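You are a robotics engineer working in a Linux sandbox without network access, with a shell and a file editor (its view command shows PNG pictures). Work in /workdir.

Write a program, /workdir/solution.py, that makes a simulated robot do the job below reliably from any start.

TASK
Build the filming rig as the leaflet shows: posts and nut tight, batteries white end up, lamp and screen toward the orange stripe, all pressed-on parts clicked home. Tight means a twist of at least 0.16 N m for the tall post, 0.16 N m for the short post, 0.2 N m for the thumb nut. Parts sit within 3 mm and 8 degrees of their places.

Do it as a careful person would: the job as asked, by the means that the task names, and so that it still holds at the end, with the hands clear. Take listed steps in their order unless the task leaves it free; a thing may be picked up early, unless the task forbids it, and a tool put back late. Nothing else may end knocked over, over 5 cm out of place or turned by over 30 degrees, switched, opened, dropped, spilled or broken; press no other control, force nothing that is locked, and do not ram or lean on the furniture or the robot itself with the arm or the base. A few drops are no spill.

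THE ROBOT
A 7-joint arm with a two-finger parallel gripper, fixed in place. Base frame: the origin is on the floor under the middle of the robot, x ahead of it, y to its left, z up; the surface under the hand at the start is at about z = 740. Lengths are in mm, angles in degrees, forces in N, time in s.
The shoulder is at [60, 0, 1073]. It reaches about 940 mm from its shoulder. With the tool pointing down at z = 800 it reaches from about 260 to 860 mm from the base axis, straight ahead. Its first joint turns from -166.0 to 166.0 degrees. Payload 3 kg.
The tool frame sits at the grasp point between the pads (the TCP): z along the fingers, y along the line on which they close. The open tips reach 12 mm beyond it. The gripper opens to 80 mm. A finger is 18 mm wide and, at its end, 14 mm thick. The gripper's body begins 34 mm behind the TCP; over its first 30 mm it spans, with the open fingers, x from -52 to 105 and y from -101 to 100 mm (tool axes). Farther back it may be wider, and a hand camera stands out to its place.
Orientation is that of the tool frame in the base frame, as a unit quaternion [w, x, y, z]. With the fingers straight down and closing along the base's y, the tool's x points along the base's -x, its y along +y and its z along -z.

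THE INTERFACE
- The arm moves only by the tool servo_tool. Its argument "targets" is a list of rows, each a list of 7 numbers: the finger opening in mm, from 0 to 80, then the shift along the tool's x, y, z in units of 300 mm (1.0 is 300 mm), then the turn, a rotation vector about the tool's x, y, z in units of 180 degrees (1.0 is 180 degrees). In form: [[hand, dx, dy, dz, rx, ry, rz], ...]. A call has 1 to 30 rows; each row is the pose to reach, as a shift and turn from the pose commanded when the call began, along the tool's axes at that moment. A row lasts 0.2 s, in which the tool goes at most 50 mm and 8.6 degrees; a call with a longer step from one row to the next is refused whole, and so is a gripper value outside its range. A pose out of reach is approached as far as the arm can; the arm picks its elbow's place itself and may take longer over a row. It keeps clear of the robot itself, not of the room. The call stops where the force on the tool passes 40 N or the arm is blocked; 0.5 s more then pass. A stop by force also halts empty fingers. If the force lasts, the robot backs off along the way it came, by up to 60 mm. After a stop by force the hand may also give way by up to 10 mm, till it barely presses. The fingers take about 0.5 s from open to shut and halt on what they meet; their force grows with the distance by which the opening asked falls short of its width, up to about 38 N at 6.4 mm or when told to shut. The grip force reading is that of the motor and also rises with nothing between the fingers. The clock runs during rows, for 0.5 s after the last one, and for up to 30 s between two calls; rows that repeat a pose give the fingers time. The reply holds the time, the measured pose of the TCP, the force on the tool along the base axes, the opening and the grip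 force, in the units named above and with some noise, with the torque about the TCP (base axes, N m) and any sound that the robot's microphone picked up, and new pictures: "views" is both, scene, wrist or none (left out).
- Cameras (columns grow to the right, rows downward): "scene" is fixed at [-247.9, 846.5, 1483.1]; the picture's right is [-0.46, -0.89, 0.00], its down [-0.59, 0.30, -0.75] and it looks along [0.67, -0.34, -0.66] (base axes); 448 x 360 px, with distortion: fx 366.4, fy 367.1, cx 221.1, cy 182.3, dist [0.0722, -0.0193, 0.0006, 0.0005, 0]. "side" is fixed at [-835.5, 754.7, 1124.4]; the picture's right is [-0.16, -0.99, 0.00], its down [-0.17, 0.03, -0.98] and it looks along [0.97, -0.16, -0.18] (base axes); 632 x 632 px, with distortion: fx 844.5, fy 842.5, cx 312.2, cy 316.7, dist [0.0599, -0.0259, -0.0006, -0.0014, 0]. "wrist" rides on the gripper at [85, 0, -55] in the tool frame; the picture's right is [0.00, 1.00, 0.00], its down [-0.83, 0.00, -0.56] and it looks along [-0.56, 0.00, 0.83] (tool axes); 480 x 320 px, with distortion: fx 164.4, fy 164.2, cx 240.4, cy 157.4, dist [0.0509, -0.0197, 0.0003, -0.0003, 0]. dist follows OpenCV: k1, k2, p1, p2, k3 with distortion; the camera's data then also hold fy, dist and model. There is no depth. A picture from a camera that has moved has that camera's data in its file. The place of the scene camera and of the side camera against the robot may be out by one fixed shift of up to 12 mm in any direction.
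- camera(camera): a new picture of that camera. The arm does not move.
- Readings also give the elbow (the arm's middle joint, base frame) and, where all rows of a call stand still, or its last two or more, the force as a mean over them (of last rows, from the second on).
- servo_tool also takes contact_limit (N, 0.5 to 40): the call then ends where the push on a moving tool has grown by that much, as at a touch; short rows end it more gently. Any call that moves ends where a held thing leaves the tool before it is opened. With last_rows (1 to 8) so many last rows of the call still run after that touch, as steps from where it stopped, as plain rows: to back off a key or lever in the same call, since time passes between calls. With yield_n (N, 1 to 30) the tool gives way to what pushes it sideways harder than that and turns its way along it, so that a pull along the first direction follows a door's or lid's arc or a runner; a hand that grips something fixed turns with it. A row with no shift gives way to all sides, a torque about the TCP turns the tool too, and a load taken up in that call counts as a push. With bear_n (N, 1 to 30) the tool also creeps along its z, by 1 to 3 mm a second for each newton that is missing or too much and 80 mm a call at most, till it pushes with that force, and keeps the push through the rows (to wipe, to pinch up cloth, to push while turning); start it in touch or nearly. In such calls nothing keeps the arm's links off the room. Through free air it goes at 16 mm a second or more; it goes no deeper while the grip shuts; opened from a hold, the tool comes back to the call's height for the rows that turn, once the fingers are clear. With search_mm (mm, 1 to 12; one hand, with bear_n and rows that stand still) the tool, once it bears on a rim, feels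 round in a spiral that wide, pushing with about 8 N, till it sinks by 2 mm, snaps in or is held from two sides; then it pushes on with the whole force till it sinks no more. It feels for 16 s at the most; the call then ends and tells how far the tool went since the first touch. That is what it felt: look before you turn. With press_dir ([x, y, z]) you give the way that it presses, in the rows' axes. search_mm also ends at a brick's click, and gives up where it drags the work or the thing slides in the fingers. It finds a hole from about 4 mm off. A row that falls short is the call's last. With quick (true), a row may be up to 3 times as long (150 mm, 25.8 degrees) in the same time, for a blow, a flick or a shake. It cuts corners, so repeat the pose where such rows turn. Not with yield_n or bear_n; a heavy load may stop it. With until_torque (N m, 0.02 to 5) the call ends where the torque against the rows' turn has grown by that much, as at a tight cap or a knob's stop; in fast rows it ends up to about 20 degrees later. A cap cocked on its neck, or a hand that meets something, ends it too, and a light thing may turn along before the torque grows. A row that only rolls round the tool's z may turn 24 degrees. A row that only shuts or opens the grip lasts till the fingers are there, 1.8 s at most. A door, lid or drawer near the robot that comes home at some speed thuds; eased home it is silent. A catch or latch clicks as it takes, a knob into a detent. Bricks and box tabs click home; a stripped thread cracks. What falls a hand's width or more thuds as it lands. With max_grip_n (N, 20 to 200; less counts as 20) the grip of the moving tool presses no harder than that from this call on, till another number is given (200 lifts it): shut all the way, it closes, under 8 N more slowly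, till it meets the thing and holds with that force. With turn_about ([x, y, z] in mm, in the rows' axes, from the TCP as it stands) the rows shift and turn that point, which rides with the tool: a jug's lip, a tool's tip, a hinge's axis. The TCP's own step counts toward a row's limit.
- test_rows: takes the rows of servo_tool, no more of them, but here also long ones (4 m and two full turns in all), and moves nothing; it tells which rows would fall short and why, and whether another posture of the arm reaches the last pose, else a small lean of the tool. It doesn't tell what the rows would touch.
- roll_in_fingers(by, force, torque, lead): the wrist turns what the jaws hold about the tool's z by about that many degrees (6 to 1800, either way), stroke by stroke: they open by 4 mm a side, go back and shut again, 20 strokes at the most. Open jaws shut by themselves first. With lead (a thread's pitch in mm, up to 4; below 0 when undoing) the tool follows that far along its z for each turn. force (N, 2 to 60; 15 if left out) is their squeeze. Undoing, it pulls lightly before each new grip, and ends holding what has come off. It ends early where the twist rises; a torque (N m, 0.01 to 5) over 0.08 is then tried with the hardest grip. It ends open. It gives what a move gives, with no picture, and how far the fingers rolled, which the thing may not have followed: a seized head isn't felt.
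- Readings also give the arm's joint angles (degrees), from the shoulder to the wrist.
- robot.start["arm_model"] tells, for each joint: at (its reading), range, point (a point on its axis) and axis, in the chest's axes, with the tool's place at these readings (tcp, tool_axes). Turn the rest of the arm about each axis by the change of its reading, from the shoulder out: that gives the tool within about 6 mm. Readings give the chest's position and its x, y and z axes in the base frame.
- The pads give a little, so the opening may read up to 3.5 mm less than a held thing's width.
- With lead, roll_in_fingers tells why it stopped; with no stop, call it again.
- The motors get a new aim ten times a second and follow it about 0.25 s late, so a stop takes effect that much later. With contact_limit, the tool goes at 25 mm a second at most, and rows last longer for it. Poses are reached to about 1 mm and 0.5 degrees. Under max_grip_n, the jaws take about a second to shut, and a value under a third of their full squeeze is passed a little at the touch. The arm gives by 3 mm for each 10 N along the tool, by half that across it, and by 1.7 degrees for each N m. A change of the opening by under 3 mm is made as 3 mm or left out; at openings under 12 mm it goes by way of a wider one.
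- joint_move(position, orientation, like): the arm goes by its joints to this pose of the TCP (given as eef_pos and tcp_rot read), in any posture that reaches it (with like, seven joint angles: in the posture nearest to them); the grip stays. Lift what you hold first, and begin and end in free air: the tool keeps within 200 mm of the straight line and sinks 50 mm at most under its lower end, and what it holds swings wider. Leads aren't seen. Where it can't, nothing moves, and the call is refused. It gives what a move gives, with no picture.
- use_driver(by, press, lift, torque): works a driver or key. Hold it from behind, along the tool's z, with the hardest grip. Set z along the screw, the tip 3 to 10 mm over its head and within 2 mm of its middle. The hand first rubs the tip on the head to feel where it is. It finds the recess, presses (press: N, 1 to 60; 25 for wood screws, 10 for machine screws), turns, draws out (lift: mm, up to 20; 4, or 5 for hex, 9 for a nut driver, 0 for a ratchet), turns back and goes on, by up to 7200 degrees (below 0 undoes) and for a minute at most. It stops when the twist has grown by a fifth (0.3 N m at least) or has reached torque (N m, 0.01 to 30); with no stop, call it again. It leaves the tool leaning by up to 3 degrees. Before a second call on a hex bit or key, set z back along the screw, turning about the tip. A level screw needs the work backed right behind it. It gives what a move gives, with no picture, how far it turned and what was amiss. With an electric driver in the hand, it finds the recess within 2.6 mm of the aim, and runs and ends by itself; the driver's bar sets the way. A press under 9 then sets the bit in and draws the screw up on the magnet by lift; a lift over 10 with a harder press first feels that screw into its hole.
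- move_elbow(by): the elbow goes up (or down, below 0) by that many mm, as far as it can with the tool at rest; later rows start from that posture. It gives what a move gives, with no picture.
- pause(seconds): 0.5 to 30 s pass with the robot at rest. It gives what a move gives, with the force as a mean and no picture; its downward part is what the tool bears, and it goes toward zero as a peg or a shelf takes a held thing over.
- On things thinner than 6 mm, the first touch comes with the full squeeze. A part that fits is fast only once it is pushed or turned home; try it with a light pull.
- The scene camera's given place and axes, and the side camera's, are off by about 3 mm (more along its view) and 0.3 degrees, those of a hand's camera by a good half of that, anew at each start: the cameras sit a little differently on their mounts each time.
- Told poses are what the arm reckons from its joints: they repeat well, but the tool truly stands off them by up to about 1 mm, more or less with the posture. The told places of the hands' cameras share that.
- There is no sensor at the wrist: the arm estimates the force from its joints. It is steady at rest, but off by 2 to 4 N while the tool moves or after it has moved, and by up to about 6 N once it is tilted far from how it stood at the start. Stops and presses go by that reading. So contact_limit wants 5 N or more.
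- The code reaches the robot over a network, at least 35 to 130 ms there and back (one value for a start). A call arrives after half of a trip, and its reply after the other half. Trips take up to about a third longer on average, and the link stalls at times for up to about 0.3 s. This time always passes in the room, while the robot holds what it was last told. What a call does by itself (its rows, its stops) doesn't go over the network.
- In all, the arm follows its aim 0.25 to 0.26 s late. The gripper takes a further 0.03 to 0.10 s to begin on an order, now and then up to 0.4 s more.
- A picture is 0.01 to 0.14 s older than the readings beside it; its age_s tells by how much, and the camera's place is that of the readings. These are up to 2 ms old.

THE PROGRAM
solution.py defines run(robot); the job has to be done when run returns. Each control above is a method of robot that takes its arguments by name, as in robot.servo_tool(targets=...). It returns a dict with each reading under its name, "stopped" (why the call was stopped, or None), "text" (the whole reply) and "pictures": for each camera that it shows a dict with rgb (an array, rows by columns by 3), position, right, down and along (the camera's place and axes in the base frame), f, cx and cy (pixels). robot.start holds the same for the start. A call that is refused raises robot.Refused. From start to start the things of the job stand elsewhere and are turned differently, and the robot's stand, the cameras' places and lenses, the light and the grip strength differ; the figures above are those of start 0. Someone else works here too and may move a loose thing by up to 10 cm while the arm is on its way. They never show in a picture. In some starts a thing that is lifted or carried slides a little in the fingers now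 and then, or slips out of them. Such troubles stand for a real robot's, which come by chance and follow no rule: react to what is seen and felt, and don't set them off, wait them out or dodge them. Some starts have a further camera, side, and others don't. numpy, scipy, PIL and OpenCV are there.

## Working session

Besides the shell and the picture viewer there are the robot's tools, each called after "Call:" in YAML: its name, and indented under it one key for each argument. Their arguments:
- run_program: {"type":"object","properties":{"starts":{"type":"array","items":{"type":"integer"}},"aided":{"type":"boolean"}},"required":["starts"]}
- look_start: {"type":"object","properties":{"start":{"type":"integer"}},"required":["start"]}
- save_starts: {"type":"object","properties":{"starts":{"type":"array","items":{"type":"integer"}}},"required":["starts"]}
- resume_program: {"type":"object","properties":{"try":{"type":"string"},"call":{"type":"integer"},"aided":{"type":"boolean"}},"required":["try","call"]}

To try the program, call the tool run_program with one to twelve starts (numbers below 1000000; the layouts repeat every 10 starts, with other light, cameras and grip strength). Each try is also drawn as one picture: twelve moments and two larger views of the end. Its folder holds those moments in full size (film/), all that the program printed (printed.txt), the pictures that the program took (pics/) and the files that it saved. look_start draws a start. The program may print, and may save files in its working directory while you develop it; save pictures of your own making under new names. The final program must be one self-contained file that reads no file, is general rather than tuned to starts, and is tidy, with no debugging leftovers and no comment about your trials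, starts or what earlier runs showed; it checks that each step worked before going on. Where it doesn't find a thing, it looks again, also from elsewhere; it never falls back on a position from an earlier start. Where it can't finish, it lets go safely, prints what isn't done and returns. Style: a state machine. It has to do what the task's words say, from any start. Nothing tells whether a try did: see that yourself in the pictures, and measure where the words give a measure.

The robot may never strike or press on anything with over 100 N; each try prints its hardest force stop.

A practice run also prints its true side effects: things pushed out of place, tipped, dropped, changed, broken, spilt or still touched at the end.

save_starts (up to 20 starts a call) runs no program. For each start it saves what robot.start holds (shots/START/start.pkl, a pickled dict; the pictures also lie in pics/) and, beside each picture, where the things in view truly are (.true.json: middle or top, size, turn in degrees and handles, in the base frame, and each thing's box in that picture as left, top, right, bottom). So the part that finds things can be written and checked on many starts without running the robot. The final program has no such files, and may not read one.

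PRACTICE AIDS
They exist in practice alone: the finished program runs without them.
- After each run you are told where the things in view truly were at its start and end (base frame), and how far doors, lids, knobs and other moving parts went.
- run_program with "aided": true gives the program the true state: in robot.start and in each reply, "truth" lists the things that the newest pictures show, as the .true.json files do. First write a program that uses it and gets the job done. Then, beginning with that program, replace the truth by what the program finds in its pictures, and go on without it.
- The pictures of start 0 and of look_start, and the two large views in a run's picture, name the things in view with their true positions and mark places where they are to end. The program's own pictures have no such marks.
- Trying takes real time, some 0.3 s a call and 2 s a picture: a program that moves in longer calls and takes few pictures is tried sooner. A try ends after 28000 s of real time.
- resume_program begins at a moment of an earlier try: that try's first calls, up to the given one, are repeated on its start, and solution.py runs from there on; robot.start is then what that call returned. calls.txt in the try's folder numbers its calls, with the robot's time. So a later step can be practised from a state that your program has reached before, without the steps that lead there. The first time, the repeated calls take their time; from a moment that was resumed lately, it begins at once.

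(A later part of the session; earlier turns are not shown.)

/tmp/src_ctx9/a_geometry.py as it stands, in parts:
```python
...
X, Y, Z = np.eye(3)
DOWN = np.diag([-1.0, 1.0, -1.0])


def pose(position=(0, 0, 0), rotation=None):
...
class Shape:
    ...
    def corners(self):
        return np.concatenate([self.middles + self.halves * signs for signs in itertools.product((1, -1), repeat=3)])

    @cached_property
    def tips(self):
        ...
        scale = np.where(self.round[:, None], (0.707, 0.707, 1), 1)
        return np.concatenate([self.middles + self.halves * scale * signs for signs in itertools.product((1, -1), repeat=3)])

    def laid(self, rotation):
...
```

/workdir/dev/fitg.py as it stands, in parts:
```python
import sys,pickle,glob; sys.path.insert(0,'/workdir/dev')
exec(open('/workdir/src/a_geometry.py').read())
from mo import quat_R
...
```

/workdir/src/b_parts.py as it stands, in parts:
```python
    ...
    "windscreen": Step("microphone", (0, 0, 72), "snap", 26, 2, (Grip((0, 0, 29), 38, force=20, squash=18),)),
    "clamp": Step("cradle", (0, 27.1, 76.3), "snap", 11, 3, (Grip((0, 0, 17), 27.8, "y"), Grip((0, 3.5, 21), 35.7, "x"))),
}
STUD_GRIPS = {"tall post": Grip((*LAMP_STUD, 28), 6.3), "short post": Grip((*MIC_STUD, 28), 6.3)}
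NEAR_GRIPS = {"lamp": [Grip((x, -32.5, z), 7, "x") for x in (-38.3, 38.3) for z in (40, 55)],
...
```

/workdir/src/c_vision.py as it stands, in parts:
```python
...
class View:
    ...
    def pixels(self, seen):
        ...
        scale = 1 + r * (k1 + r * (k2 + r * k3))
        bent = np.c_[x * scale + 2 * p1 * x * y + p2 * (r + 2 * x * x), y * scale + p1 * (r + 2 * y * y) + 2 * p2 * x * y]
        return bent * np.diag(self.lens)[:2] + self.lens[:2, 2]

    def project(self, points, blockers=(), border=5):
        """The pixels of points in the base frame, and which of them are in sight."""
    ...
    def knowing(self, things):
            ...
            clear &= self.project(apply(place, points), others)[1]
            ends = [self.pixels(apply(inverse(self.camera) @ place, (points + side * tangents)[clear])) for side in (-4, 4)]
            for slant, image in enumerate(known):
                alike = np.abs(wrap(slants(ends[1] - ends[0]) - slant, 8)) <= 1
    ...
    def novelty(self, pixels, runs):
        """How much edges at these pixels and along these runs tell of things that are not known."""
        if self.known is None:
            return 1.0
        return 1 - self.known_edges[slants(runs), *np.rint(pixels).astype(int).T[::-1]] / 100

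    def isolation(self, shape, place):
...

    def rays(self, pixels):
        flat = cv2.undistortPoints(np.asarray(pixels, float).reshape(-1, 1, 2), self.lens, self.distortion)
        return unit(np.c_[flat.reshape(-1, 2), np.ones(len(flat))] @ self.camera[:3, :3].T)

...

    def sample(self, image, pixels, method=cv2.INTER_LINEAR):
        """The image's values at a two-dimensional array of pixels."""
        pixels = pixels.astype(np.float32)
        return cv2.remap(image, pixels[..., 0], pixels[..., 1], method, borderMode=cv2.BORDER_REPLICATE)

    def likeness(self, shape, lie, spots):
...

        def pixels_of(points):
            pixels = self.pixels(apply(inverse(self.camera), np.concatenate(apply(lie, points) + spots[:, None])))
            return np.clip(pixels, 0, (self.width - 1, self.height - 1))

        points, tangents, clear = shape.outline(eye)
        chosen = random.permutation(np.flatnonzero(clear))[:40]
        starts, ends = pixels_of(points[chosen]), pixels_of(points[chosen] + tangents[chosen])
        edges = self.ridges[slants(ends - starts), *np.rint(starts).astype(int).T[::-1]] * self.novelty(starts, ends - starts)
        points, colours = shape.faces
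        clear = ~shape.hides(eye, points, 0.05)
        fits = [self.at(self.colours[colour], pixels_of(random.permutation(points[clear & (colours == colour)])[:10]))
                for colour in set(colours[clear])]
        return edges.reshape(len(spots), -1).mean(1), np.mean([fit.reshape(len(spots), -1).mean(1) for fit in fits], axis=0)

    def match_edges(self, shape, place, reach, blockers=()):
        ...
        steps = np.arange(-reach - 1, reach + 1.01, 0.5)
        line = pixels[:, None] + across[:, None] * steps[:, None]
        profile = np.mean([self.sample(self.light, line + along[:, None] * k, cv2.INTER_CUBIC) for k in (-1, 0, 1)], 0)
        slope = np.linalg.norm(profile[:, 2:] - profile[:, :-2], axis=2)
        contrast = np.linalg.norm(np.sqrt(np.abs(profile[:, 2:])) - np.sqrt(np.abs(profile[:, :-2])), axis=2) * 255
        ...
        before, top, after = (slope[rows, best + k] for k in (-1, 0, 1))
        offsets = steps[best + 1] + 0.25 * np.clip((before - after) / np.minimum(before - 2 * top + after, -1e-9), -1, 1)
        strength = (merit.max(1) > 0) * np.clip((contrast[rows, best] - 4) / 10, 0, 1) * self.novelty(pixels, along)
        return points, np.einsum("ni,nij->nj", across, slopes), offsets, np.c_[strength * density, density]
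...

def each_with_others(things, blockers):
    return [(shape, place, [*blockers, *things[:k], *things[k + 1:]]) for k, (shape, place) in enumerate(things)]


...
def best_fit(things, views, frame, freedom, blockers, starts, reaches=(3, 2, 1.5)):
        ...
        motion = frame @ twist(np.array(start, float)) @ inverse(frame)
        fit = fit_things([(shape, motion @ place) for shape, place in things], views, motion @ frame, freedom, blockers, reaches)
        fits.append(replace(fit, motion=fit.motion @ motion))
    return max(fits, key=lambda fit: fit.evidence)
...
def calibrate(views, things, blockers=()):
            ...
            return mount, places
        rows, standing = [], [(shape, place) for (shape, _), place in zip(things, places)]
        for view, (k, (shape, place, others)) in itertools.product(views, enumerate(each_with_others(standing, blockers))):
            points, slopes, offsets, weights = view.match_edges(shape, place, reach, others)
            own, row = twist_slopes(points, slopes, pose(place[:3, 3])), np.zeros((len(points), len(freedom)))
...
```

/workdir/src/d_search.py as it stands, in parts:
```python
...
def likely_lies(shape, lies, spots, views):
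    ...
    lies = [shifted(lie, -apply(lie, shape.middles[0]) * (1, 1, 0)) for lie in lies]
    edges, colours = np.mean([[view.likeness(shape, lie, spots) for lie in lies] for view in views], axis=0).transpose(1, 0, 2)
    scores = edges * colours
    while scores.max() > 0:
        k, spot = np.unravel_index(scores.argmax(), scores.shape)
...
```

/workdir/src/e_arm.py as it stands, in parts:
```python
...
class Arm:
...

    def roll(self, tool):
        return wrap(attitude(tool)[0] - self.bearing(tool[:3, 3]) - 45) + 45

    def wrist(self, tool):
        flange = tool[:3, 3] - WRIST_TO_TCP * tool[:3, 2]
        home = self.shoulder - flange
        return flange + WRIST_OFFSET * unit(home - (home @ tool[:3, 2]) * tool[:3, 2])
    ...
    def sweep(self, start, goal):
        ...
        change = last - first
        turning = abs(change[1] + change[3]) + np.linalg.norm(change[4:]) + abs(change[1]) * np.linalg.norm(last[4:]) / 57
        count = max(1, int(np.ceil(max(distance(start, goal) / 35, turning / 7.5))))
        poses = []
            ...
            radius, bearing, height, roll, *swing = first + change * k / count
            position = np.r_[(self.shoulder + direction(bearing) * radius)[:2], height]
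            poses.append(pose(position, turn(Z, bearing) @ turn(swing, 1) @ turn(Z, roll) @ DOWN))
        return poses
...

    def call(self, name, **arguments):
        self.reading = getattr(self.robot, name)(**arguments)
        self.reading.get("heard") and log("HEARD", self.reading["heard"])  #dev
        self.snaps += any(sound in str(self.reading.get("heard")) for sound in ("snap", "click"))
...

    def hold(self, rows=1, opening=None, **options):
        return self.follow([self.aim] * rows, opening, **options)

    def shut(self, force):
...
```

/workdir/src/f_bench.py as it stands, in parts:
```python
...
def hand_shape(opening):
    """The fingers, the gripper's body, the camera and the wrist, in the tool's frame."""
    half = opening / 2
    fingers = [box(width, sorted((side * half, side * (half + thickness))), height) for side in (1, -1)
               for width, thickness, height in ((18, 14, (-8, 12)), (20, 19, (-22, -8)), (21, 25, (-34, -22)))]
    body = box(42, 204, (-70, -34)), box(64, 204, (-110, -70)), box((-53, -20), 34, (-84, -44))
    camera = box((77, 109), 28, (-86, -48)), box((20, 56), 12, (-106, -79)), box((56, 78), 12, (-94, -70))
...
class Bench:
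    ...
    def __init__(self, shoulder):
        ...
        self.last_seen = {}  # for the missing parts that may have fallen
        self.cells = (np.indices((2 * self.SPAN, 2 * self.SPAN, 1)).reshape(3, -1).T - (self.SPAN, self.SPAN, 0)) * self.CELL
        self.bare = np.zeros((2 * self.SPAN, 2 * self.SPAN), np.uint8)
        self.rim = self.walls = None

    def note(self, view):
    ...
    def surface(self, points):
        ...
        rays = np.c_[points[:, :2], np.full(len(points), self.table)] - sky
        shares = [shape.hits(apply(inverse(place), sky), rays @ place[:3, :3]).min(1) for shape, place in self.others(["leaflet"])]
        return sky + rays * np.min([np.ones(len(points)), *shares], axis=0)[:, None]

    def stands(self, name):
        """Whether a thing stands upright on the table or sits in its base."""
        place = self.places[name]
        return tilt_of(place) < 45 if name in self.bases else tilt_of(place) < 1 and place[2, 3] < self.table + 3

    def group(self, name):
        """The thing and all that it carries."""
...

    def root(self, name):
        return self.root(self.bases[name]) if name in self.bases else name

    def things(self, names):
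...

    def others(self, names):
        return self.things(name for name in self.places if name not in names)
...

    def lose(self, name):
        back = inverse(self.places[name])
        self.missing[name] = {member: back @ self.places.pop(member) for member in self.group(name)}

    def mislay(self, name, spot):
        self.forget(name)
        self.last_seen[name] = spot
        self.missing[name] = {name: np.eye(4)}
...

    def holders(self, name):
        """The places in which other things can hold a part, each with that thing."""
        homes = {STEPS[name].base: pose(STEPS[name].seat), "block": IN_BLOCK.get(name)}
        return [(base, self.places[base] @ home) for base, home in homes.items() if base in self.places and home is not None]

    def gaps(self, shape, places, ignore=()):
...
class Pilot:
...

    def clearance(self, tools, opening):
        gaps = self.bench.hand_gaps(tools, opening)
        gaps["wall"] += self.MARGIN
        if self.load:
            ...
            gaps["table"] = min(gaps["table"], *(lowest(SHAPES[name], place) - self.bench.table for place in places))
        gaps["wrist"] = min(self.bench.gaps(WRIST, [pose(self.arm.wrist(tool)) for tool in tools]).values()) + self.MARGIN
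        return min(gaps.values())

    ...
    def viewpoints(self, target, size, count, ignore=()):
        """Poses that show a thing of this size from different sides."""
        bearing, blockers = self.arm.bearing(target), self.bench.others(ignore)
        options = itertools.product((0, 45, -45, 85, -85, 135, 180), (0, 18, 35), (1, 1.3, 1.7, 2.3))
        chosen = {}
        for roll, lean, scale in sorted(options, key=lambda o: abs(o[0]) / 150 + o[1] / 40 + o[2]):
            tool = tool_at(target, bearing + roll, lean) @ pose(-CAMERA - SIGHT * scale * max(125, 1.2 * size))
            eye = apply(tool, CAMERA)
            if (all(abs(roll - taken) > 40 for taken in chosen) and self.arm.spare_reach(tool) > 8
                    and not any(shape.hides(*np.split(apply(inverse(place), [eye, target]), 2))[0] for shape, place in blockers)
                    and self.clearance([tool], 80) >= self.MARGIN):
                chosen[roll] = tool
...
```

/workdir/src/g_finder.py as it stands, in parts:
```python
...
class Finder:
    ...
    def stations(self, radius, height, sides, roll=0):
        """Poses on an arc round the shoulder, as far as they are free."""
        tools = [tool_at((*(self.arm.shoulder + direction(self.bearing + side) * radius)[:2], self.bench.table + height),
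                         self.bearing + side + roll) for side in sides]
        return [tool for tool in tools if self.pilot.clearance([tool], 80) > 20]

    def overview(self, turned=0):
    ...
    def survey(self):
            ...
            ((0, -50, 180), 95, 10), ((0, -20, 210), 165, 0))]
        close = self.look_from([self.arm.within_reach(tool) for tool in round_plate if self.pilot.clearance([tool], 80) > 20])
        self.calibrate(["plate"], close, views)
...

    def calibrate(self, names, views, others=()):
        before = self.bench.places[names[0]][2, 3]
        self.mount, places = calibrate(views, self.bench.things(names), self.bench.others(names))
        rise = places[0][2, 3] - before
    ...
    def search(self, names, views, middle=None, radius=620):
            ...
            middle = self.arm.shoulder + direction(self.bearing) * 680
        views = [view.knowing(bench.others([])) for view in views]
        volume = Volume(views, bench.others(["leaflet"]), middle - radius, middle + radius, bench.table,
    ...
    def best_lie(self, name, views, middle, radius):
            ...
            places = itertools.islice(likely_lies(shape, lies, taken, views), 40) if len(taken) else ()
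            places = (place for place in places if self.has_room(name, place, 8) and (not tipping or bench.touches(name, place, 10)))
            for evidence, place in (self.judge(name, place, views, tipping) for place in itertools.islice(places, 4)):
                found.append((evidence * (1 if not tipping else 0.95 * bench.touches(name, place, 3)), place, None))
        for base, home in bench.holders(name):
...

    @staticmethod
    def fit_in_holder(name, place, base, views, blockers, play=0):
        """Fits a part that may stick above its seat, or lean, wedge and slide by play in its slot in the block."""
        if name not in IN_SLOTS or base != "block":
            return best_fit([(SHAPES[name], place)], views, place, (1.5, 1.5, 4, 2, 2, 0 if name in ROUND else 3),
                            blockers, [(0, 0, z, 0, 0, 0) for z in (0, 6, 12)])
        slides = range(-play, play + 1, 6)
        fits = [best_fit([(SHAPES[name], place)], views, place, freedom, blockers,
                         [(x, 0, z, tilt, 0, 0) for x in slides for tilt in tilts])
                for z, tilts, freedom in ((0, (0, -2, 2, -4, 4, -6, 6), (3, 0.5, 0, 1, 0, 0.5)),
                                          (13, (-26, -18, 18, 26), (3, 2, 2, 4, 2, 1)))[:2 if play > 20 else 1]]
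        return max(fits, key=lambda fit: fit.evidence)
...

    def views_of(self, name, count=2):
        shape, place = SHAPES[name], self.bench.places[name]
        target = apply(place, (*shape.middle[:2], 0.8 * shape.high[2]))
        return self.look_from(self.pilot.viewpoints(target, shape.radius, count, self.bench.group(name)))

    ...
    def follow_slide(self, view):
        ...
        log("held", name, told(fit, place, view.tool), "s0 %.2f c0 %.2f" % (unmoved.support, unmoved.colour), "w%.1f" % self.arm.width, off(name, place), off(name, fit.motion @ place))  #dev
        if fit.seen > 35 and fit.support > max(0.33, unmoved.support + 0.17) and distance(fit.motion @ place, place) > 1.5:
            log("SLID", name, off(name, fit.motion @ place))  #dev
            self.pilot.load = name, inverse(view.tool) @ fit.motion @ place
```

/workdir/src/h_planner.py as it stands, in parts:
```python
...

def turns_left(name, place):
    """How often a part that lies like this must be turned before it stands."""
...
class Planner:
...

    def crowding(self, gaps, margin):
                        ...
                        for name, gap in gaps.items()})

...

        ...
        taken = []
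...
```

```bash
cd /workdir; cp -r src /tmp/src_pre_tidy; python3 - <<'E'
exec(open('dev/ed.py').read())
sub('a_geometry.py',
'''        return np.concatenate([self.middles + self.halves * signs for signs in itertools.product((1, -1), repeat=3)])
''','''        return np.concatenate(self.middles + self.halves * OCTANTS[:, None])
''',
'''        return np.concatenate([self.middles + self.halves * scale * signs for signs in itertools.product((1, -1), repeat=3)])
''','''        return np.concatenate(self.middles + self.halves * scale * OCTANTS[:, None])
''',
'''DOWN = np.diag([-1.0, 1.0, -1.0])
''','''DOWN = np.diag([-1.0, 1.0, -1.0])
OCTANTS = np.array(list(itertools.product((1, -1), repeat=3)))
''')
sub('b_parts.py',
'''    "clamp": Step("cradle", (0, 27.1, 76.3), "snap", 11, 3, (Grip((0, 0, 17), 27.8, "y"), Grip((0, 3.5, 21), 35.7, "x"))),
''','''    "clamp": Step("cradle", (0, 27.1, 76.3), "snap", 11, 3,
                  (Grip((0, 0, 17), 27.8, "y"), Grip((0, 3.5, 21), 35.7, "x"))),
''')
sub('c_vision.py',
'''    half = opening / 2
    fingers = [box(width, sorted((side * (half + inner), side * (half + outer))), height)
               for side in (1, -1) for width, inner, outer, height in ((22, -2, 16, (-10, 14)), (24, 3, 26, (-36, -10)))]
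''','''    """What of the hand hides the room from its camera."""
    half = opening / 2
    fingers = [box(width, sorted((side * (half + inner), side * (half + outer))), height) for side in (1, -1)
               for width, inner, outer, height in ((22, -2, 16, (-10, 14)), (24, 3, 26, (-36, -10)))]
''',
'''        bent = np.c_[x * scale + 2 * p1 * x * y + p2 * (r + 2 * x * x), y * scale + p1 * (r + 2 * y * y) + 2 * p2 * x * y]
''','''        bent = np.c_[x * scale + 2 * p1 * x * y + p2 * (r + 2 * x * x),
                     y * scale + 2 * p2 * x * y + p1 * (r + 2 * y * y)]
''',
'''    def project(self, points, blockers=(), border=5):''','''    def pixels_of(self, place, points):
        """The pixels of points given in the frame of a thing at this place."""
        return self.pixels(apply(inverse(self.camera) @ place, points))

    def project(self, points, blockers=(), border=5):''',
'''            ends = [self.pixels(apply(inverse(self.camera) @ place, (points + side * tangents)[clear])) for side in (-4, 4)]
''','''            ends = [self.pixels_of(place, (points + side * tangents)[clear]) for side in (-4, 4)]
''',
'''        def pixels_of(points):
            pixels = self.pixels(apply(inverse(self.camera), np.concatenate(apply(lie, points) + spots[:, None])))
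            return np.clip(pixels, 0, (self.width - 1, self.height - 1))
''','''        def copies(points):
            pixels = self.pixels_of(np.eye(4), np.concatenate(apply(lie, points) + spots[:, None]))
            return np.clip(pixels, 0, (self.width - 1, self.height - 1))

        def by_spot(values):
            return values.reshape(len(spots), -1).mean(1)
''',
'''        starts, ends = pixels_of(points[chosen]), pixels_of(points[chosen] + tangents[chosen])
        edges = self.ridges[slants(ends - starts), *np.rint(starts).astype(int).T[::-1]] * self.novelty(starts, ends - starts)
''','''        starts = copies(points[chosen])
        runs = copies(points[chosen] + tangents[chosen]) - starts
        edges = self.along(self.ridges, starts, runs) * self.novelty(starts, runs)
''',
'''pixels_of(random.permutation(points[clear''','''copies(random.permutation(points[clear''',
'''        return edges.reshape(len(spots), -1).mean(1), np.mean([fit.reshape(len(spots), -1).mean(1) for fit in fits], axis=0)
''','''        return by_spot(edges), np.mean([by_spot(fit) for fit in fits], axis=0)
''',
'''        if self.known is None:
            return 1.0
        return 1 - self.known_edges[slants(runs), *np.rint(pixels).astype(int).T[::-1]] / 100
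''','''        return 1.0 if self.known is None else 1 - self.along(self.known_edges, pixels, runs) / 100
''',
'''    def sample(self, image, pixels, method=cv2.INTER_LINEAR):
        """The image's values at a two-dimensional array of pixels."""
        pixels = pixels.astype(np.float32)
        return cv2.remap(image, pixels[..., 0], pixels[..., 1], method, borderMode=cv2.BORDER_REPLICATE)
''','''    @staticmethod
    def along(images, pixels, runs):
        """The value at each pixel, in that of eight images which has the direction of its run."""
        columns, rows = np.rint(pixels).astype(int).T
        return images[slants(runs), rows, columns]

    def light_at(self, pixels):
        """The light at a two-dimensional array of points in the picture."""
        pixels = pixels.astype(np.float32)
        return cv2.remap(self.light, pixels[..., 0], pixels[..., 1], cv2.INTER_CUBIC, borderMode=cv2.BORDER_REPLICATE)
''',
'''        line = pixels[:, None] + across[:, None] * steps[:, None]
        profile = np.mean([self.sample(self.light, line + along[:, None] * k, cv2.INTER_CUBIC) for k in (-1, 0, 1)], 0)
''','''        cuts = pixels[:, None] + across[:, None] * steps[:, None]
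        profile = np.mean([self.light_at(cuts + along[:, None] * k) for k in (-1, 0, 1)], 0)
''',
'''        offsets = steps[best + 1] + 0.25 * np.clip((before - after) / np.minimum(before - 2 * top + after, -1e-9), -1, 1)
''','''        bend = np.minimum(before - 2 * top + after, -1e-9)
        offsets = steps[best + 1] + 0.25 * np.clip((before - after) / bend, -1, 1)
''',
'''        fit = fit_things([(shape, motion @ place) for shape, place in things], views, motion @ frame, freedom, blockers, reaches)
''','''        moved = [(shape, motion @ place) for shape, place in things]
        fit = fit_things(moved, views, motion @ frame, freedom, blockers, reaches)
''',
'''        rows, standing = [], [(shape, place) for (shape, _), place in zip(things, places)]
        for view, (k, (shape, place, others)) in itertools.product(views, enumerate(each_with_others(standing, blockers))):
''','''        rows, standing = [], each_with_others([(shape, place) for (shape, _), place in zip(things, places)], blockers)
        for view, (k, (shape, place, others)) in itertools.product(views, enumerate(standing)):
''',
'''    def rays(self, pixels):
''','''    def rays(self, pixels):
        """The lines of sight through these pixels, in the base frame."""
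''',
'''def each_with_others(things, blockers):
''','''def each_with_others(things, blockers):
    """The shape and place of each thing, with all that may hide it."""
''')
sub('d_search.py',
'''    edges, colours = np.mean([[view.likeness(shape, lie, spots) for lie in lies] for view in views], axis=0).transpose(1, 0, 2)
    scores = edges * colours
''','''    scores = np.mean([[view.likeness(shape, lie, spots) for lie in lies] for view in views], axis=0).prod(1)
''')
sub('e_arm.py',
'''    def roll(self, tool):
''','''    def spot(self, bearing, radius, height):
        """The point at this bearing and radius from the shoulder, and at this height over the floor."""
        return np.r_[(self.shoulder + direction(bearing) * radius)[:2], height]

    def roll(self, tool):
        """The tool's heading, counted from the way out from the shoulder."""
''',
'''    def wrist(self, tool):
''','''    def wrist(self, tool):
        """Where the forearm ends when the tool has this pose."""
''',
'''        turning = abs(change[1] + change[3]) + np.linalg.norm(change[4:]) + abs(change[1]) * np.linalg.norm(last[4:]) / 57
''','''        turning = (abs(change[1] + change[3]) + np.linalg.norm(change[4:])
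                   + abs(change[1]) * np.radians(np.linalg.norm(last[4:])))
''',
'''            position = np.r_[(self.shoulder + direction(bearing) * radius)[:2], height]
''','''            position = self.spot(bearing, radius, height)
''',
'''    def call(self, name, **arguments):
''','''    def call(self, name, **arguments):
        """Uses one of the robot's controls; gives the reason if it was stopped."""
''',
'''    def hold(self, rows=1, opening=None, **options):
''','''    def hold(self, rows=1, opening=None, **options):
        """Keeps the pose for so many rows, while the fingers or the options act."""
''')
sub('f_bench.py',
'''        self.cells = (np.indices((2 * self.SPAN, 2 * self.SPAN, 1)).reshape(3, -1).T - (self.SPAN, self.SPAN, 0)) * self.CELL
        self.bare = np.zeros((2 * self.SPAN, 2 * self.SPAN), np.uint8)
        self.rim = self.walls = None
''','''        self.bare = np.zeros((2 * self.SPAN, 2 * self.SPAN), np.uint8)  # the cells at which table has been seen
        self.cells = (np.indices((*self.bare.shape, 1)).reshape(3, -1).T - (self.SPAN, self.SPAN, 0)) * self.CELL
        self.rim = self.walls = None  # the outlines of the table and of the room
''',
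'''        shares = [shape.hits(apply(inverse(place), sky), rays @ place[:3, :3]).min(1) for shape, place in self.others(["leaflet"])]
        return sky + rays * np.min([np.ones(len(points)), *shares], axis=0)[:, None]
''','''        shares = [shape.hits(apply(inverse(place), sky), rays @ place[:3, :3]).min(1)
                  for shape, place in self.others(["leaflet"])]
        return sky + rays * np.min([np.ones(len(points)), *shares], axis=0)[:, None]

    def hides(self, eye, point, ignore=()):
        """Whether anything stands between an eye and a point."""
        return any(shape.hides(apply(inverse(place), eye), apply(inverse(place), [point]))[0]
                   for shape, place in self.others(ignore))
''',
'''    def root(self, name):
''','''    def root(self, name):
        """The thing on the table that carries this one."""
''',
'''    def others(self, names):''','''    def others(self, names=()):''',
'''    def lose(self, name):
''','''    def lose(self, name):
        """Notes that a thing, with all that it carries, has been moved to an unknown place."""
''',
'''    def mislay(self, name, spot):
''','''    def mislay(self, name, spot):
        """Notes that a part lies in some unknown way near a spot."""
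''',
'''    def holders(self, name):
''','''    def seats(self, name):
        """The seat, and the seat turned round if the part fits either way."""
        return [self.seat(name) @ upright(yaw=yaw) for yaw in ((0, 180) if name in REVERSIBLE else (0,))]

    def holders(self, name):
''',
'''        homes = {STEPS[name].base: pose(STEPS[name].seat), "block": IN_BLOCK.get(name)}
        return [(base, self.places[base] @ home) for base, home in homes.items() if base in self.places and home is not None]
''','''        homes = {STEPS[name].base: pose(STEPS[name].seat), **({"block": IN_BLOCK[name]} if name in IN_BLOCK else {})}
        return [(base, self.places[base] @ home) for base, home in homes.items() if base in self.places]
''',
'''    def clearance(self, tools, opening):
''','''    def clearance(self, tools, opening):
        """The narrowest gap that the hand and its load leave to anything at these poses."""
''',
'''        gaps["wrist"] = min(self.bench.gaps(WRIST, [pose(self.arm.wrist(tool)) for tool in tools]).values()) + self.MARGIN
''','''        wrists = [pose(self.arm.wrist(tool)) for tool in tools]
        gaps["wrist"] = min(self.bench.gaps(WRIST, wrists).values()) + self.MARGIN
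''',
'''        bearing, blockers = self.arm.bearing(target), self.bench.others(ignore)
        options = itertools.product((0, 45, -45, 85, -85, 135, 180), (0, 18, 35), (1, 1.3, 1.7, 2.3))
        chosen = {}
''','''        bearing, chosen = self.arm.bearing(target), {}
        options = itertools.product((0, 45, -45, 85, -85, 135, 180), (0, 18, 35), (1, 1.3, 1.7, 2.3))
''',
'''            eye = apply(tool, CAMERA)
''','',
'''                    and not any(shape.hides(*np.split(apply(inverse(place), [eye, target]), 2))[0] for shape, place in blockers)
''','''                    and not self.bench.hides(apply(tool, CAMERA), target, ignore)
''')
sub('g_finder.py','bench.others([])','bench.others()',
'''        tools = [tool_at((*(self.arm.shoulder + direction(self.bearing + side) * radius)[:2], self.bench.table + height),
                         self.bearing + side + roll) for side in sides]
        return [tool for tool in tools if self.pilot.clearance([tool], 80) > 20]
''','''        return self.free(tool_at(self.arm.spot(bearing, radius, self.bench.table + height), bearing + roll)
                         for bearing in self.bearing + np.array(sides))

    def free(self, tools):
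        return [tool for tool in tools if self.pilot.clearance([tool], 80) > 20]
''',
'''[self.arm.within_reach(tool) for tool in round_plate if self.pilot.clearance([tool], 80) > 20])''','''map(self.arm.within_reach, self.free(round_plate)))''',
'''            places = (place for place in places if self.has_room(name, place, 8) and (not tipping or bench.touches(name, place, 10)))
''','''            places = (place for place in places
                      if self.has_room(name, place, 8) and (not tipping or bench.touches(name, place, 10)))
''',
'''        if fit.seen > 35 and fit.support > max(0.33, unmoved.support + 0.17) and distance(fit.motion @ place, place) > 1.5:
''','''        clearer = fit.seen > 35 and fit.support > max(0.33, unmoved.support + 0.17)
        if clearer and distance(fit.motion @ place, place) > 1.5:
''',
'''    def calibrate(self, names, views, others=()):
''','''    def calibrate(self, names, views, others=()):
        """Corrects the camera's mount and the table's height by these things; the other views get the mount too."""
''',
'''    def views_of(self, name, count=2):
''','''    def views_of(self, name):
        """Pictures of a thing's upper part from two sides."""
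''','shape.radius, count, self.bench.group(name))','shape.radius, 2, self.bench.group(name))')
sub('h_planner.py',
'''def turns_left(name, place):''','''def cheapest(options, count=None):
    """The cheapest of the possible options, each of which begins with its costs."""
    return sorted((option for option in options if option[0].total() < np.inf), key=lambda o: o[0].total())[:count]


def turns_left(name, place):''',
'''    def crowding(self, gaps, margin):
''','''    def crowding(self, gaps, margin):
        """The costs of passing things by these gaps; under margin, a thing is in the way."""
''',
'''            picks = [(self.handling(name, place, grip, grasp), grasp) for grasp in grasps]
            picks = sorted((pick for pick in picks if pick[0].total() < np.inf), key=lambda p: p[0].total())
''','''            picks = cheapest((self.handling(name, place, grip, grasp), grasp) for grasp in grasps)
''',
'''        seat = self.bench.seat(name)
        return self.transfers(Kind.MOUNT, name, [seat, seat @ upright(yaw=180)] if name in REVERSIBLE else [seat], LEANS)
''','''        return self.transfers(Kind.MOUNT, name, self.bench.seats(name), LEANS)
''',
'''        spots = np.array([(*(self.arm.shoulder + direction(self.arm.bearing(here) + side) * radius)[:2], bench.table)
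                          for radius in range(480, 750, 20) for side in np.arange(-50, 50, 2.5)])
        ring = np.array([direction(angle) * (size + 12) * share for angle in range(0, 360, 30) for share in (0, 0.5, 1)])
''','''        spots = [self.arm.spot(self.arm.bearing(here) + side, radius, bench.table)
                 for radius in range(480, 750, 20) for side in np.arange(-50, 50, 2.5)]
        disc = (size + 12) * np.array([direction(side) * share for side in range(0, 360, 30) for share in (0, 0.5, 1)])
''','is_bare(spot + ring)','is_bare(spot + disc)',
'''        return min(shape.gap(apply(inverse(place), spot + np.outer((10, 60), Z))).min() for shape, place in self.bench.others([name]))
''','''        above = spot + np.outer((10, 60), Z)
        return min(shape.gap(apply(inverse(place), above)).min() for shape, place in self.bench.others([name]))
''',
'''        goals = (upright(*spot, yaw_of(place) + self.arm.bearing(spot) - self.arm.bearing(place[:3, 3])) for spot in spots)
        return self.transfers(Kind.PARK, name, [*itertools.islice((g for g in goals if distance(g, place) > 50), 2)], FAR_LEANS)
''','''        yaw = yaw_of(place) - self.arm.bearing(place[:3, 3])
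        goals = (upright(*spot, self.arm.bearing(spot) + yaw) for spot in spots)
        goals = itertools.islice((goal for goal in goals if distance(goal, place) > 50), 2)
        return self.transfers(Kind.PARK, name, list(goals), FAR_LEANS)
''',
'''            grasp = inverse(place) @ shifted(tool, top + 5 * Z - corners[corners[:, 2] < corners[:, 2].min() + 0.1].mean(0))
''','''            tip = corners[corners[:, 2] < corners[:, 2].min() + 0.1].mean(0)
            grasp = inverse(place) @ shifted(tool, top + 5 * Z - tip)
''',
'''        holds = sorted((hold for hold in holds if hold[0].total() < np.inf), key=lambda hold: hold[0].total())[:8]

''','''
''','''                for costs, grasp in holds:
''','''                for costs, grasp in cheapest(holds, 8):
''',
'''            holds = sorted((hold for hold in holds if hold[0].total() < np.inf), key=lambda h: h[0].total())
            for (costs, tool), side in itertools.product(holds[:3], range(-60, 61, 10)):
                handle, heading = apply(inverse(place), tool[:3, 3]), direction(self.arm.bearing(tool[:3, 3]) + 180 + side)
''','''            for (costs, tool), side in itertools.product(cheapest(holds, 3), range(-60, 61, 10)):
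                handle, heading = apply(inverse(place), tool[:3, 3]), -direction(self.arm.bearing(tool[:3, 3]) + side)
''',
'''    def shortfall(self, name, place):
''','''    def shortfall(self, name, place):
        """How far a place falls short of being within easy reach and, for the plate, of being near its home."""
''',
'''            blocker = next((name for name, cost in move.costs.items() if cost >= BLOCKED and name in self.bench.places), None)
''','''            blocker = next((name for name, cost in move.costs.items() if name in STEPS and cost >= BLOCKED), None)
''',
'''        runs = [[heading for heading, _ in run] for clear, run in itertools.groupby(zip(headings, free), lambda p: p[1]) if clear]
        run = max(runs, key=len, default=[0])
''','''        runs = [list(run) for clear, run in itertools.groupby(headings, is_clear) if clear]
        run = max(runs, key=len, default=[0])
''',
'''        headings = self.arm.bearing(point) + rolls
        free = [min(self.bench.hand_gaps([tool_at(point, heading)], grip.opening, [name]).values()) > 2.5
                for heading in headings]
''','''        headings = self.arm.bearing(point) + rolls

        def is_clear(heading):
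            return min(self.bench.hand_gaps([tool_at(point, heading)], grip.opening, [name]).values()) > 2.5

''')
between('h_planner.py','    def pushes(self):','    def best(self','''    def pushes(self):
        """The ways to push the block back to where it stood."""
        place, home = self.bench.places["block"], self.home("block")
        for grip, attitude_ in itertools.product(PUSH_GRIPS, ((90, 0), (90, 15), (90, 30), (270, 0), (270, -20))):
            grasp = tool_at(grip.point, *attitude_)
            gaps = self.bench.hand_gaps([at @ grasp for at in line(place, home, 20)], grip.opening, ["block"])
            ends = self.handling("block", place, grip, grasp) + self.handling("block", home, grip, grasp)
            yield Move(Kind.PUSH, "block", grip, grasp, home, ends + self.crowding(gaps, 2.5))

'''.replace('attitude_','stance'))
between('h_planner.py','    def fallen_holds(self','    def nudges(self','''    def fallen_holds(self, name):
        """The costs, grips and grasps, from all sides, that keep the hand above what a fallen part lies on."""
        place = self.bench.places[name]
        floor = max((apply(place, SHAPES[name].cloud)[:, 2]).min(), self.bench.table) + 2.4
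        for grip in TURNING_GRIPS[name]:
            lever = np.linalg.norm(grip.point - SHAPES[name].middle)
            grasps = np.array(grip.grasps(np.arange(0, 360, 7.5)))
            skews, descents = np.abs((place @ grasps)[:, 2, 1]), -(place @ grasps)[:, 2, 2]
            usable = (skews < min(skews.min() + 0.02, 0.45)) & (descents > 0.25)
            for grasp, descent in zip(grasps[usable], descents[usable]):
                least = max(floor - lowest(hand_shape(round(grip.opening)), place @ grasp), 0) / descent
                for short in [short for short in (least, 5, 9) if least <= short < 12]:
                    yield Counter(grip=short / 3 + lever / 15), grip, backed(grasp, short)

    def turning_holds(self, name):
        """The holds on a fallen part, each with a pose in which the hand can then let it go on a table."""
        place = self.bench.places[name]
        for costs, grip, grasp in sample(list(self.fallen_holds(name)), 500):
            for landing, rest in landings(name, round(angle_of(grasp[:3, 1])) if name in ROUND else 0):
                tool = landing @ grasp
                if abs(tool[2, 1]) < 0.05 and tool[2, 2] < -0.25 and lowest(hand_shape(round(grip.opening)), tool) > 2:
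                    tilt = np.degrees(np.linalg.norm(landing[2, :3] - rest[2, :3]))
                    strain = 8 * (1 + tool[2, 2]) ** 2 + 8 * (1 + (place @ grasp)[2, 2]) ** 2
                    added = Counter(turns=35 * turns_left(name, rest), tilt=tilt / 3, strain=strain)
                    yield costs + added, grip, grasp, landing

    def turnings(self, name, avoid=(), margin=0):
        """The ways to pick up a fallen part and set it down upright, or at least nearer to that."""
        arm, place, picks = self.arm, self.bench.places[name], []
        for _, alike in itertools.groupby(cheapest(self.turning_holds(name)), lambda hold: hold[0]["turns"]):
            picks += cheapest(((costs + self.handling(name, place, grip, grasp), grip, grasp, landing)
                               for costs, grip, grasp, landing in sample(list(alike), 200)), 5)
        spots = sorted(itertools.islice(self.free_spots(name, SHAPES[name].radius, avoid, margin), 25),
                       key=lambda spot: max(arm.radius(spot) - 580, 0) / 3 - min(self.room_at(spot, name), 140))
        for costs, grip, grasp, landing in cheapest(picks, 10):
            for spot, yaw in itertools.product(spots[:3], range(0, 360, 30)):
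                goal = upright(*spot, yaw) @ shifted(landing, -apply(landing, SHAPES[name].middle) * (1, 1, 0))
                next_up = goal[:3, 0 if turns_left(name, goal) == 2 else 2]
                askew = 20 * (1 + direction(arm.bearing(spot)) @ next_up) * (name in IN_SLOTS)
                yield Move(Kind.TURN, name, grip, grasp, goal,
                           costs + self.handling(name, goal, grip, grasp) + Counter(askew=askew))

    def fallen_mounts(self, name):
        """The ways to bring a fallen flat part straight to its seat."""
        place = self.bench.places[name]
        for (costs, grip, grasp), goal in itertools.product(self.fallen_holds(name), self.bench.seats(name)):
            if grasp[2, 2] < -0.4:
                yield Move(Kind.MOUNT, name, grip, grasp, goal,
                           costs + self.handling(name, place, grip, grasp) + self.handling(name, goal, grip, grasp))

''')
sub('i_builder.py',
'''        stopped = arm.follow([raised(arm.aim, lift), *line(raised(arm.aim, lift), raised(move.goal @ move.grasp, lift), 6, 2)])
        log("slid", stopped, arm.force.round(), arm.width)  #dev
''','''        lifted = raised(arm.aim, lift)
        arm.follow([lifted, *line(lifted, raised(move.goal @ move.grasp, lift), 6, 2)])
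        log("slid", arm.reading["stopped"], arm.force.round(), arm.width)  #dev
''',
'''        self.planner.drawn[move.name] = self.planner.drawn[move.name] @ inverse(place) @ bench.places.get(move.name, reached)
''','''        self.planner.drawn[move.name] @= inverse(place) @ bench.places.get(move.name, reached)
'''.replace('self.planner.drawn[move.name] @= inverse(place) @ bench.places.get(move.name, reached)','drawn = self.planner.drawn\n        drawn[move.name] = drawn[move.name] @ inverse(place) @ bench.places.get(move.name, reached)'),
'''        return self.beside(move.goal, 0, -step.shy, step.entry + SAG) if move.kind is Kind.MOUNT else raised(move.goal, SAG)
''','''        if move.kind is Kind.MOUNT:
            return self.beside(move.goal, 0, -step.shy, step.entry + SAG)
        return raised(move.goal, SAG)
''','error[2, 3] > 4 or','error[2, 3] > 5 or')
E
grep -v '#dev$' -h src/*.py | awk 'length>120{print length": "$0}' | cut -c1-175; grep -n "\.sample(\|views_of(" src/*.py dev/data.py | cut -c1-120; python3 dev/mk.py final; python3 -m pyflakes solution.py 2>&1 | head; python3 -m pycodestyle --max-line-length=120 solution.py 2>&1 | head; wc solution.py
```

```text
src/g_finder.py:234:    def views_of(self, name):
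src/g_finder.py:242:        views, last = self.views_of(name), self.bench.places[name][:3, 3]
src/i_builder.py:94:            views = finder.views_of(move.name)
src/i_builder.py:319:        views = self.finder.views_of(name)
python3.13: No module named pyflakes
python3.13: No module named pycodestyle
  2293  14158 120087 solution.py
```

```bash
cd /workdir; export OMP_NUM_THREADS=1 OPENBLAS_NUM_THREADS=1; (python3 dev/tp4.py > /tmp/o1 2>&1 & timeout 400 python3 dev/lies.py 046_start122 name=cover c=284 c=290 > /tmp/o2 2>&1; wait; cat /tmp/o1 /tmp/o2); timeout 200 python3 dev/tp5.py 2 4; cat dev/mc.py | head -30
```

```text
046_start120 524 ('NUDGE', 'filter', (0, 0, 0), {'lamp': 0.7, 'itself': 1.8, 'lean': 3.3, 'cramp': 25.3, 'way': 9.0}, 'goal tilt 87') 5s
046_start120 759 ('TURN', 'filter', (0, 0, 81), {'grip': 5.5, 'turns': 35.0, 'tilt': 2.7, 'plate': 4.9, 'itself': 5.0, 'lean': 3.5, 'roll': 1.6, 'table': 3.1}, 'goal tilt 94') 4s
046_start127 452 None 1s
046_start128 551 ('NUDGE', 'filter', (0, 0, 0), {'cradle': 4.0, 'itself': 4.6, 'roll': 1.0, 'holder': 0.8, 'cramp': 110.3, 'way': 9.0}, 'goal tilt 71') 7s
046_start128 621 ('NUDGE', 'filter', (0, 0, 0), {'itself': 2.9, 'roll': 1.0, 'cramp': 101.0, 'way': 9.0}, 'goal tilt 81') 4s
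046_start128 690 ('MOUNT', 'filter', (0, 0, 85), {'grip': 6.6, 'table': 3.8, 'lean': 14.4, 'roll': 1.4}, 'goal tilt 0') 0s
046_start122 562 ('TURN', 'filter', (0, 0, 85), {'grip': 5.7, 'turns': 35.0, 'table': 5.9, 'lean': 1.2}, 'goal tilt 86') 1s
SEEK time 25.3
 true : cov58
 false: 
 wrong: 
EXAMINE time 17.0
 true : cov61
 false: 
 wrong: 
121 r865 NONE 0s
123 r895 NONE 0s
125 r868 NUDGE:phone(40>40 c144) NONE 1s
128 r920 NONE 0s
# Monte Carlo of the planner on dropped parts, from real snapshots: python3 dev/mc.py N seed [names...]
exec(open('/workdir/dev/st.py').read()); import multiprocessing as mp
def log(*a): pass
def settle(n,G,z):
    r=max(rests(n),key=lambda r:-abs(r[2,2]-G[2,2]) if n in ROUND else r[2,:3]@G[2,:3])
    if n in ROUND: R=np.eye(3) if r[2,2]>.9 else turn(X,180) if r[2,2]<-.9 else turn(Z,angle_of(G[:3,2])+90)@turn(X,90)
    else: R=Rotation.align_vectors([Z],[G[:3,:3]@r[2,:3]])[0].as_matrix()@G[:3,:3]
    return shifted(SHAPES[n].laid(R),(*G[:2,3],z))
def make(case):
    f,seed=case; rng=np.random.default_rng(seed); run=f.split('/')[1]; S=pickle.load(open(f,'rb')); n=S['move']['name']; arm,b,pl,pi,F=state(run,S['call'])
    o=b.places[n][:3,3].copy(); g=S['move']['goal'][:3,3]; b.forget(n); RS=rests(n)
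    for k in range(500):
        rest=RS[rng.integers(n in IN_SLOTS or n=='microphone' or 'battery' in n,len(RS))]; p=o+(g-o)*rng.uniform(0,1)**2*.9+rng.normal(0,35,3)
        for z in (0,PLATE_TOP+.1,23.9):
            P=upright(0,0,b.table+z,rng.uniform(0,360))@rest; P=shifted(P,(p-apply(P,SHAPES[n].middle))*(1,1,0)); m=apply(P,SHAPES[n].middle)
            if abs(b.surface(m[None])[0,2]-b.table-z)<1 and b.is_open(m[None])[0] and min(b.gaps(SHAPES[n],[P]).values())>-.2: b.put(n,P); return n,arm,b,pl,z
def work(case):
    n,arm,b,pl,z=make(case); out=[]; t=time.time(); P=b.places[n]; head='%s %s up%s z%.0f r%.0f'%(case,n,P[2,:3].round().astype(int),z,arm.radius(P[:3,3])); near={k:round(float(v)) for k,v in b.gaps(SHAPES[n],[P]).items() if v<20}
    for k in range(9):
        m=pl.toward_mounting(n) or pl.toward_mounting(n)
        if not m: return n,0,head+' %s %s'%(near,out),time.time()-t
        P=b.places[m.name]; L=lambda T:np.degrees(np.arccos(-T[2,2])); out.append(m.kind.name[:2]+('' if m.name==n else ':'+m.name[:5])+(' %d %.0f>%.0f'%(m.grip.point[0],L(P@m.grasp),L(m.goal@m.grasp)) if os.environ.get('V') else ''))
        if m.kind is Kind.MOUNT: return n,1,head+str(out),time.time()-t
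        if m.kind is Kind.DRAG: b.move(m.name,dragged(P,m.grasp[:3,3],m.goal[:3,3]-P[:3,3],pl.handles(m.name)[1])[-1]@inverse(P))
        elif m.kind is Kind.TURN: b.put(m.name,settle(m.name,m.goal,b.table))
        elif m.kind is Kind.NUDGE:
            b.forget(n); c=apply(m.goal,SHAPES[n].middle); b.put(n,settle(n,m.goal,b.surface(c[None])[0,2]))
        else: b.put(m.name,m.goal)
    return n,0,head+' loop %s'%out,time.time()-t
if __name__=='__main__':
```

```bash
cd /workdir; python3 dev/mk.py dev; du -sh runs; df -h /workdir | tail -1
```

```text
8.7G	runs
/dev/vda        252G   11G   71G  13% /
```

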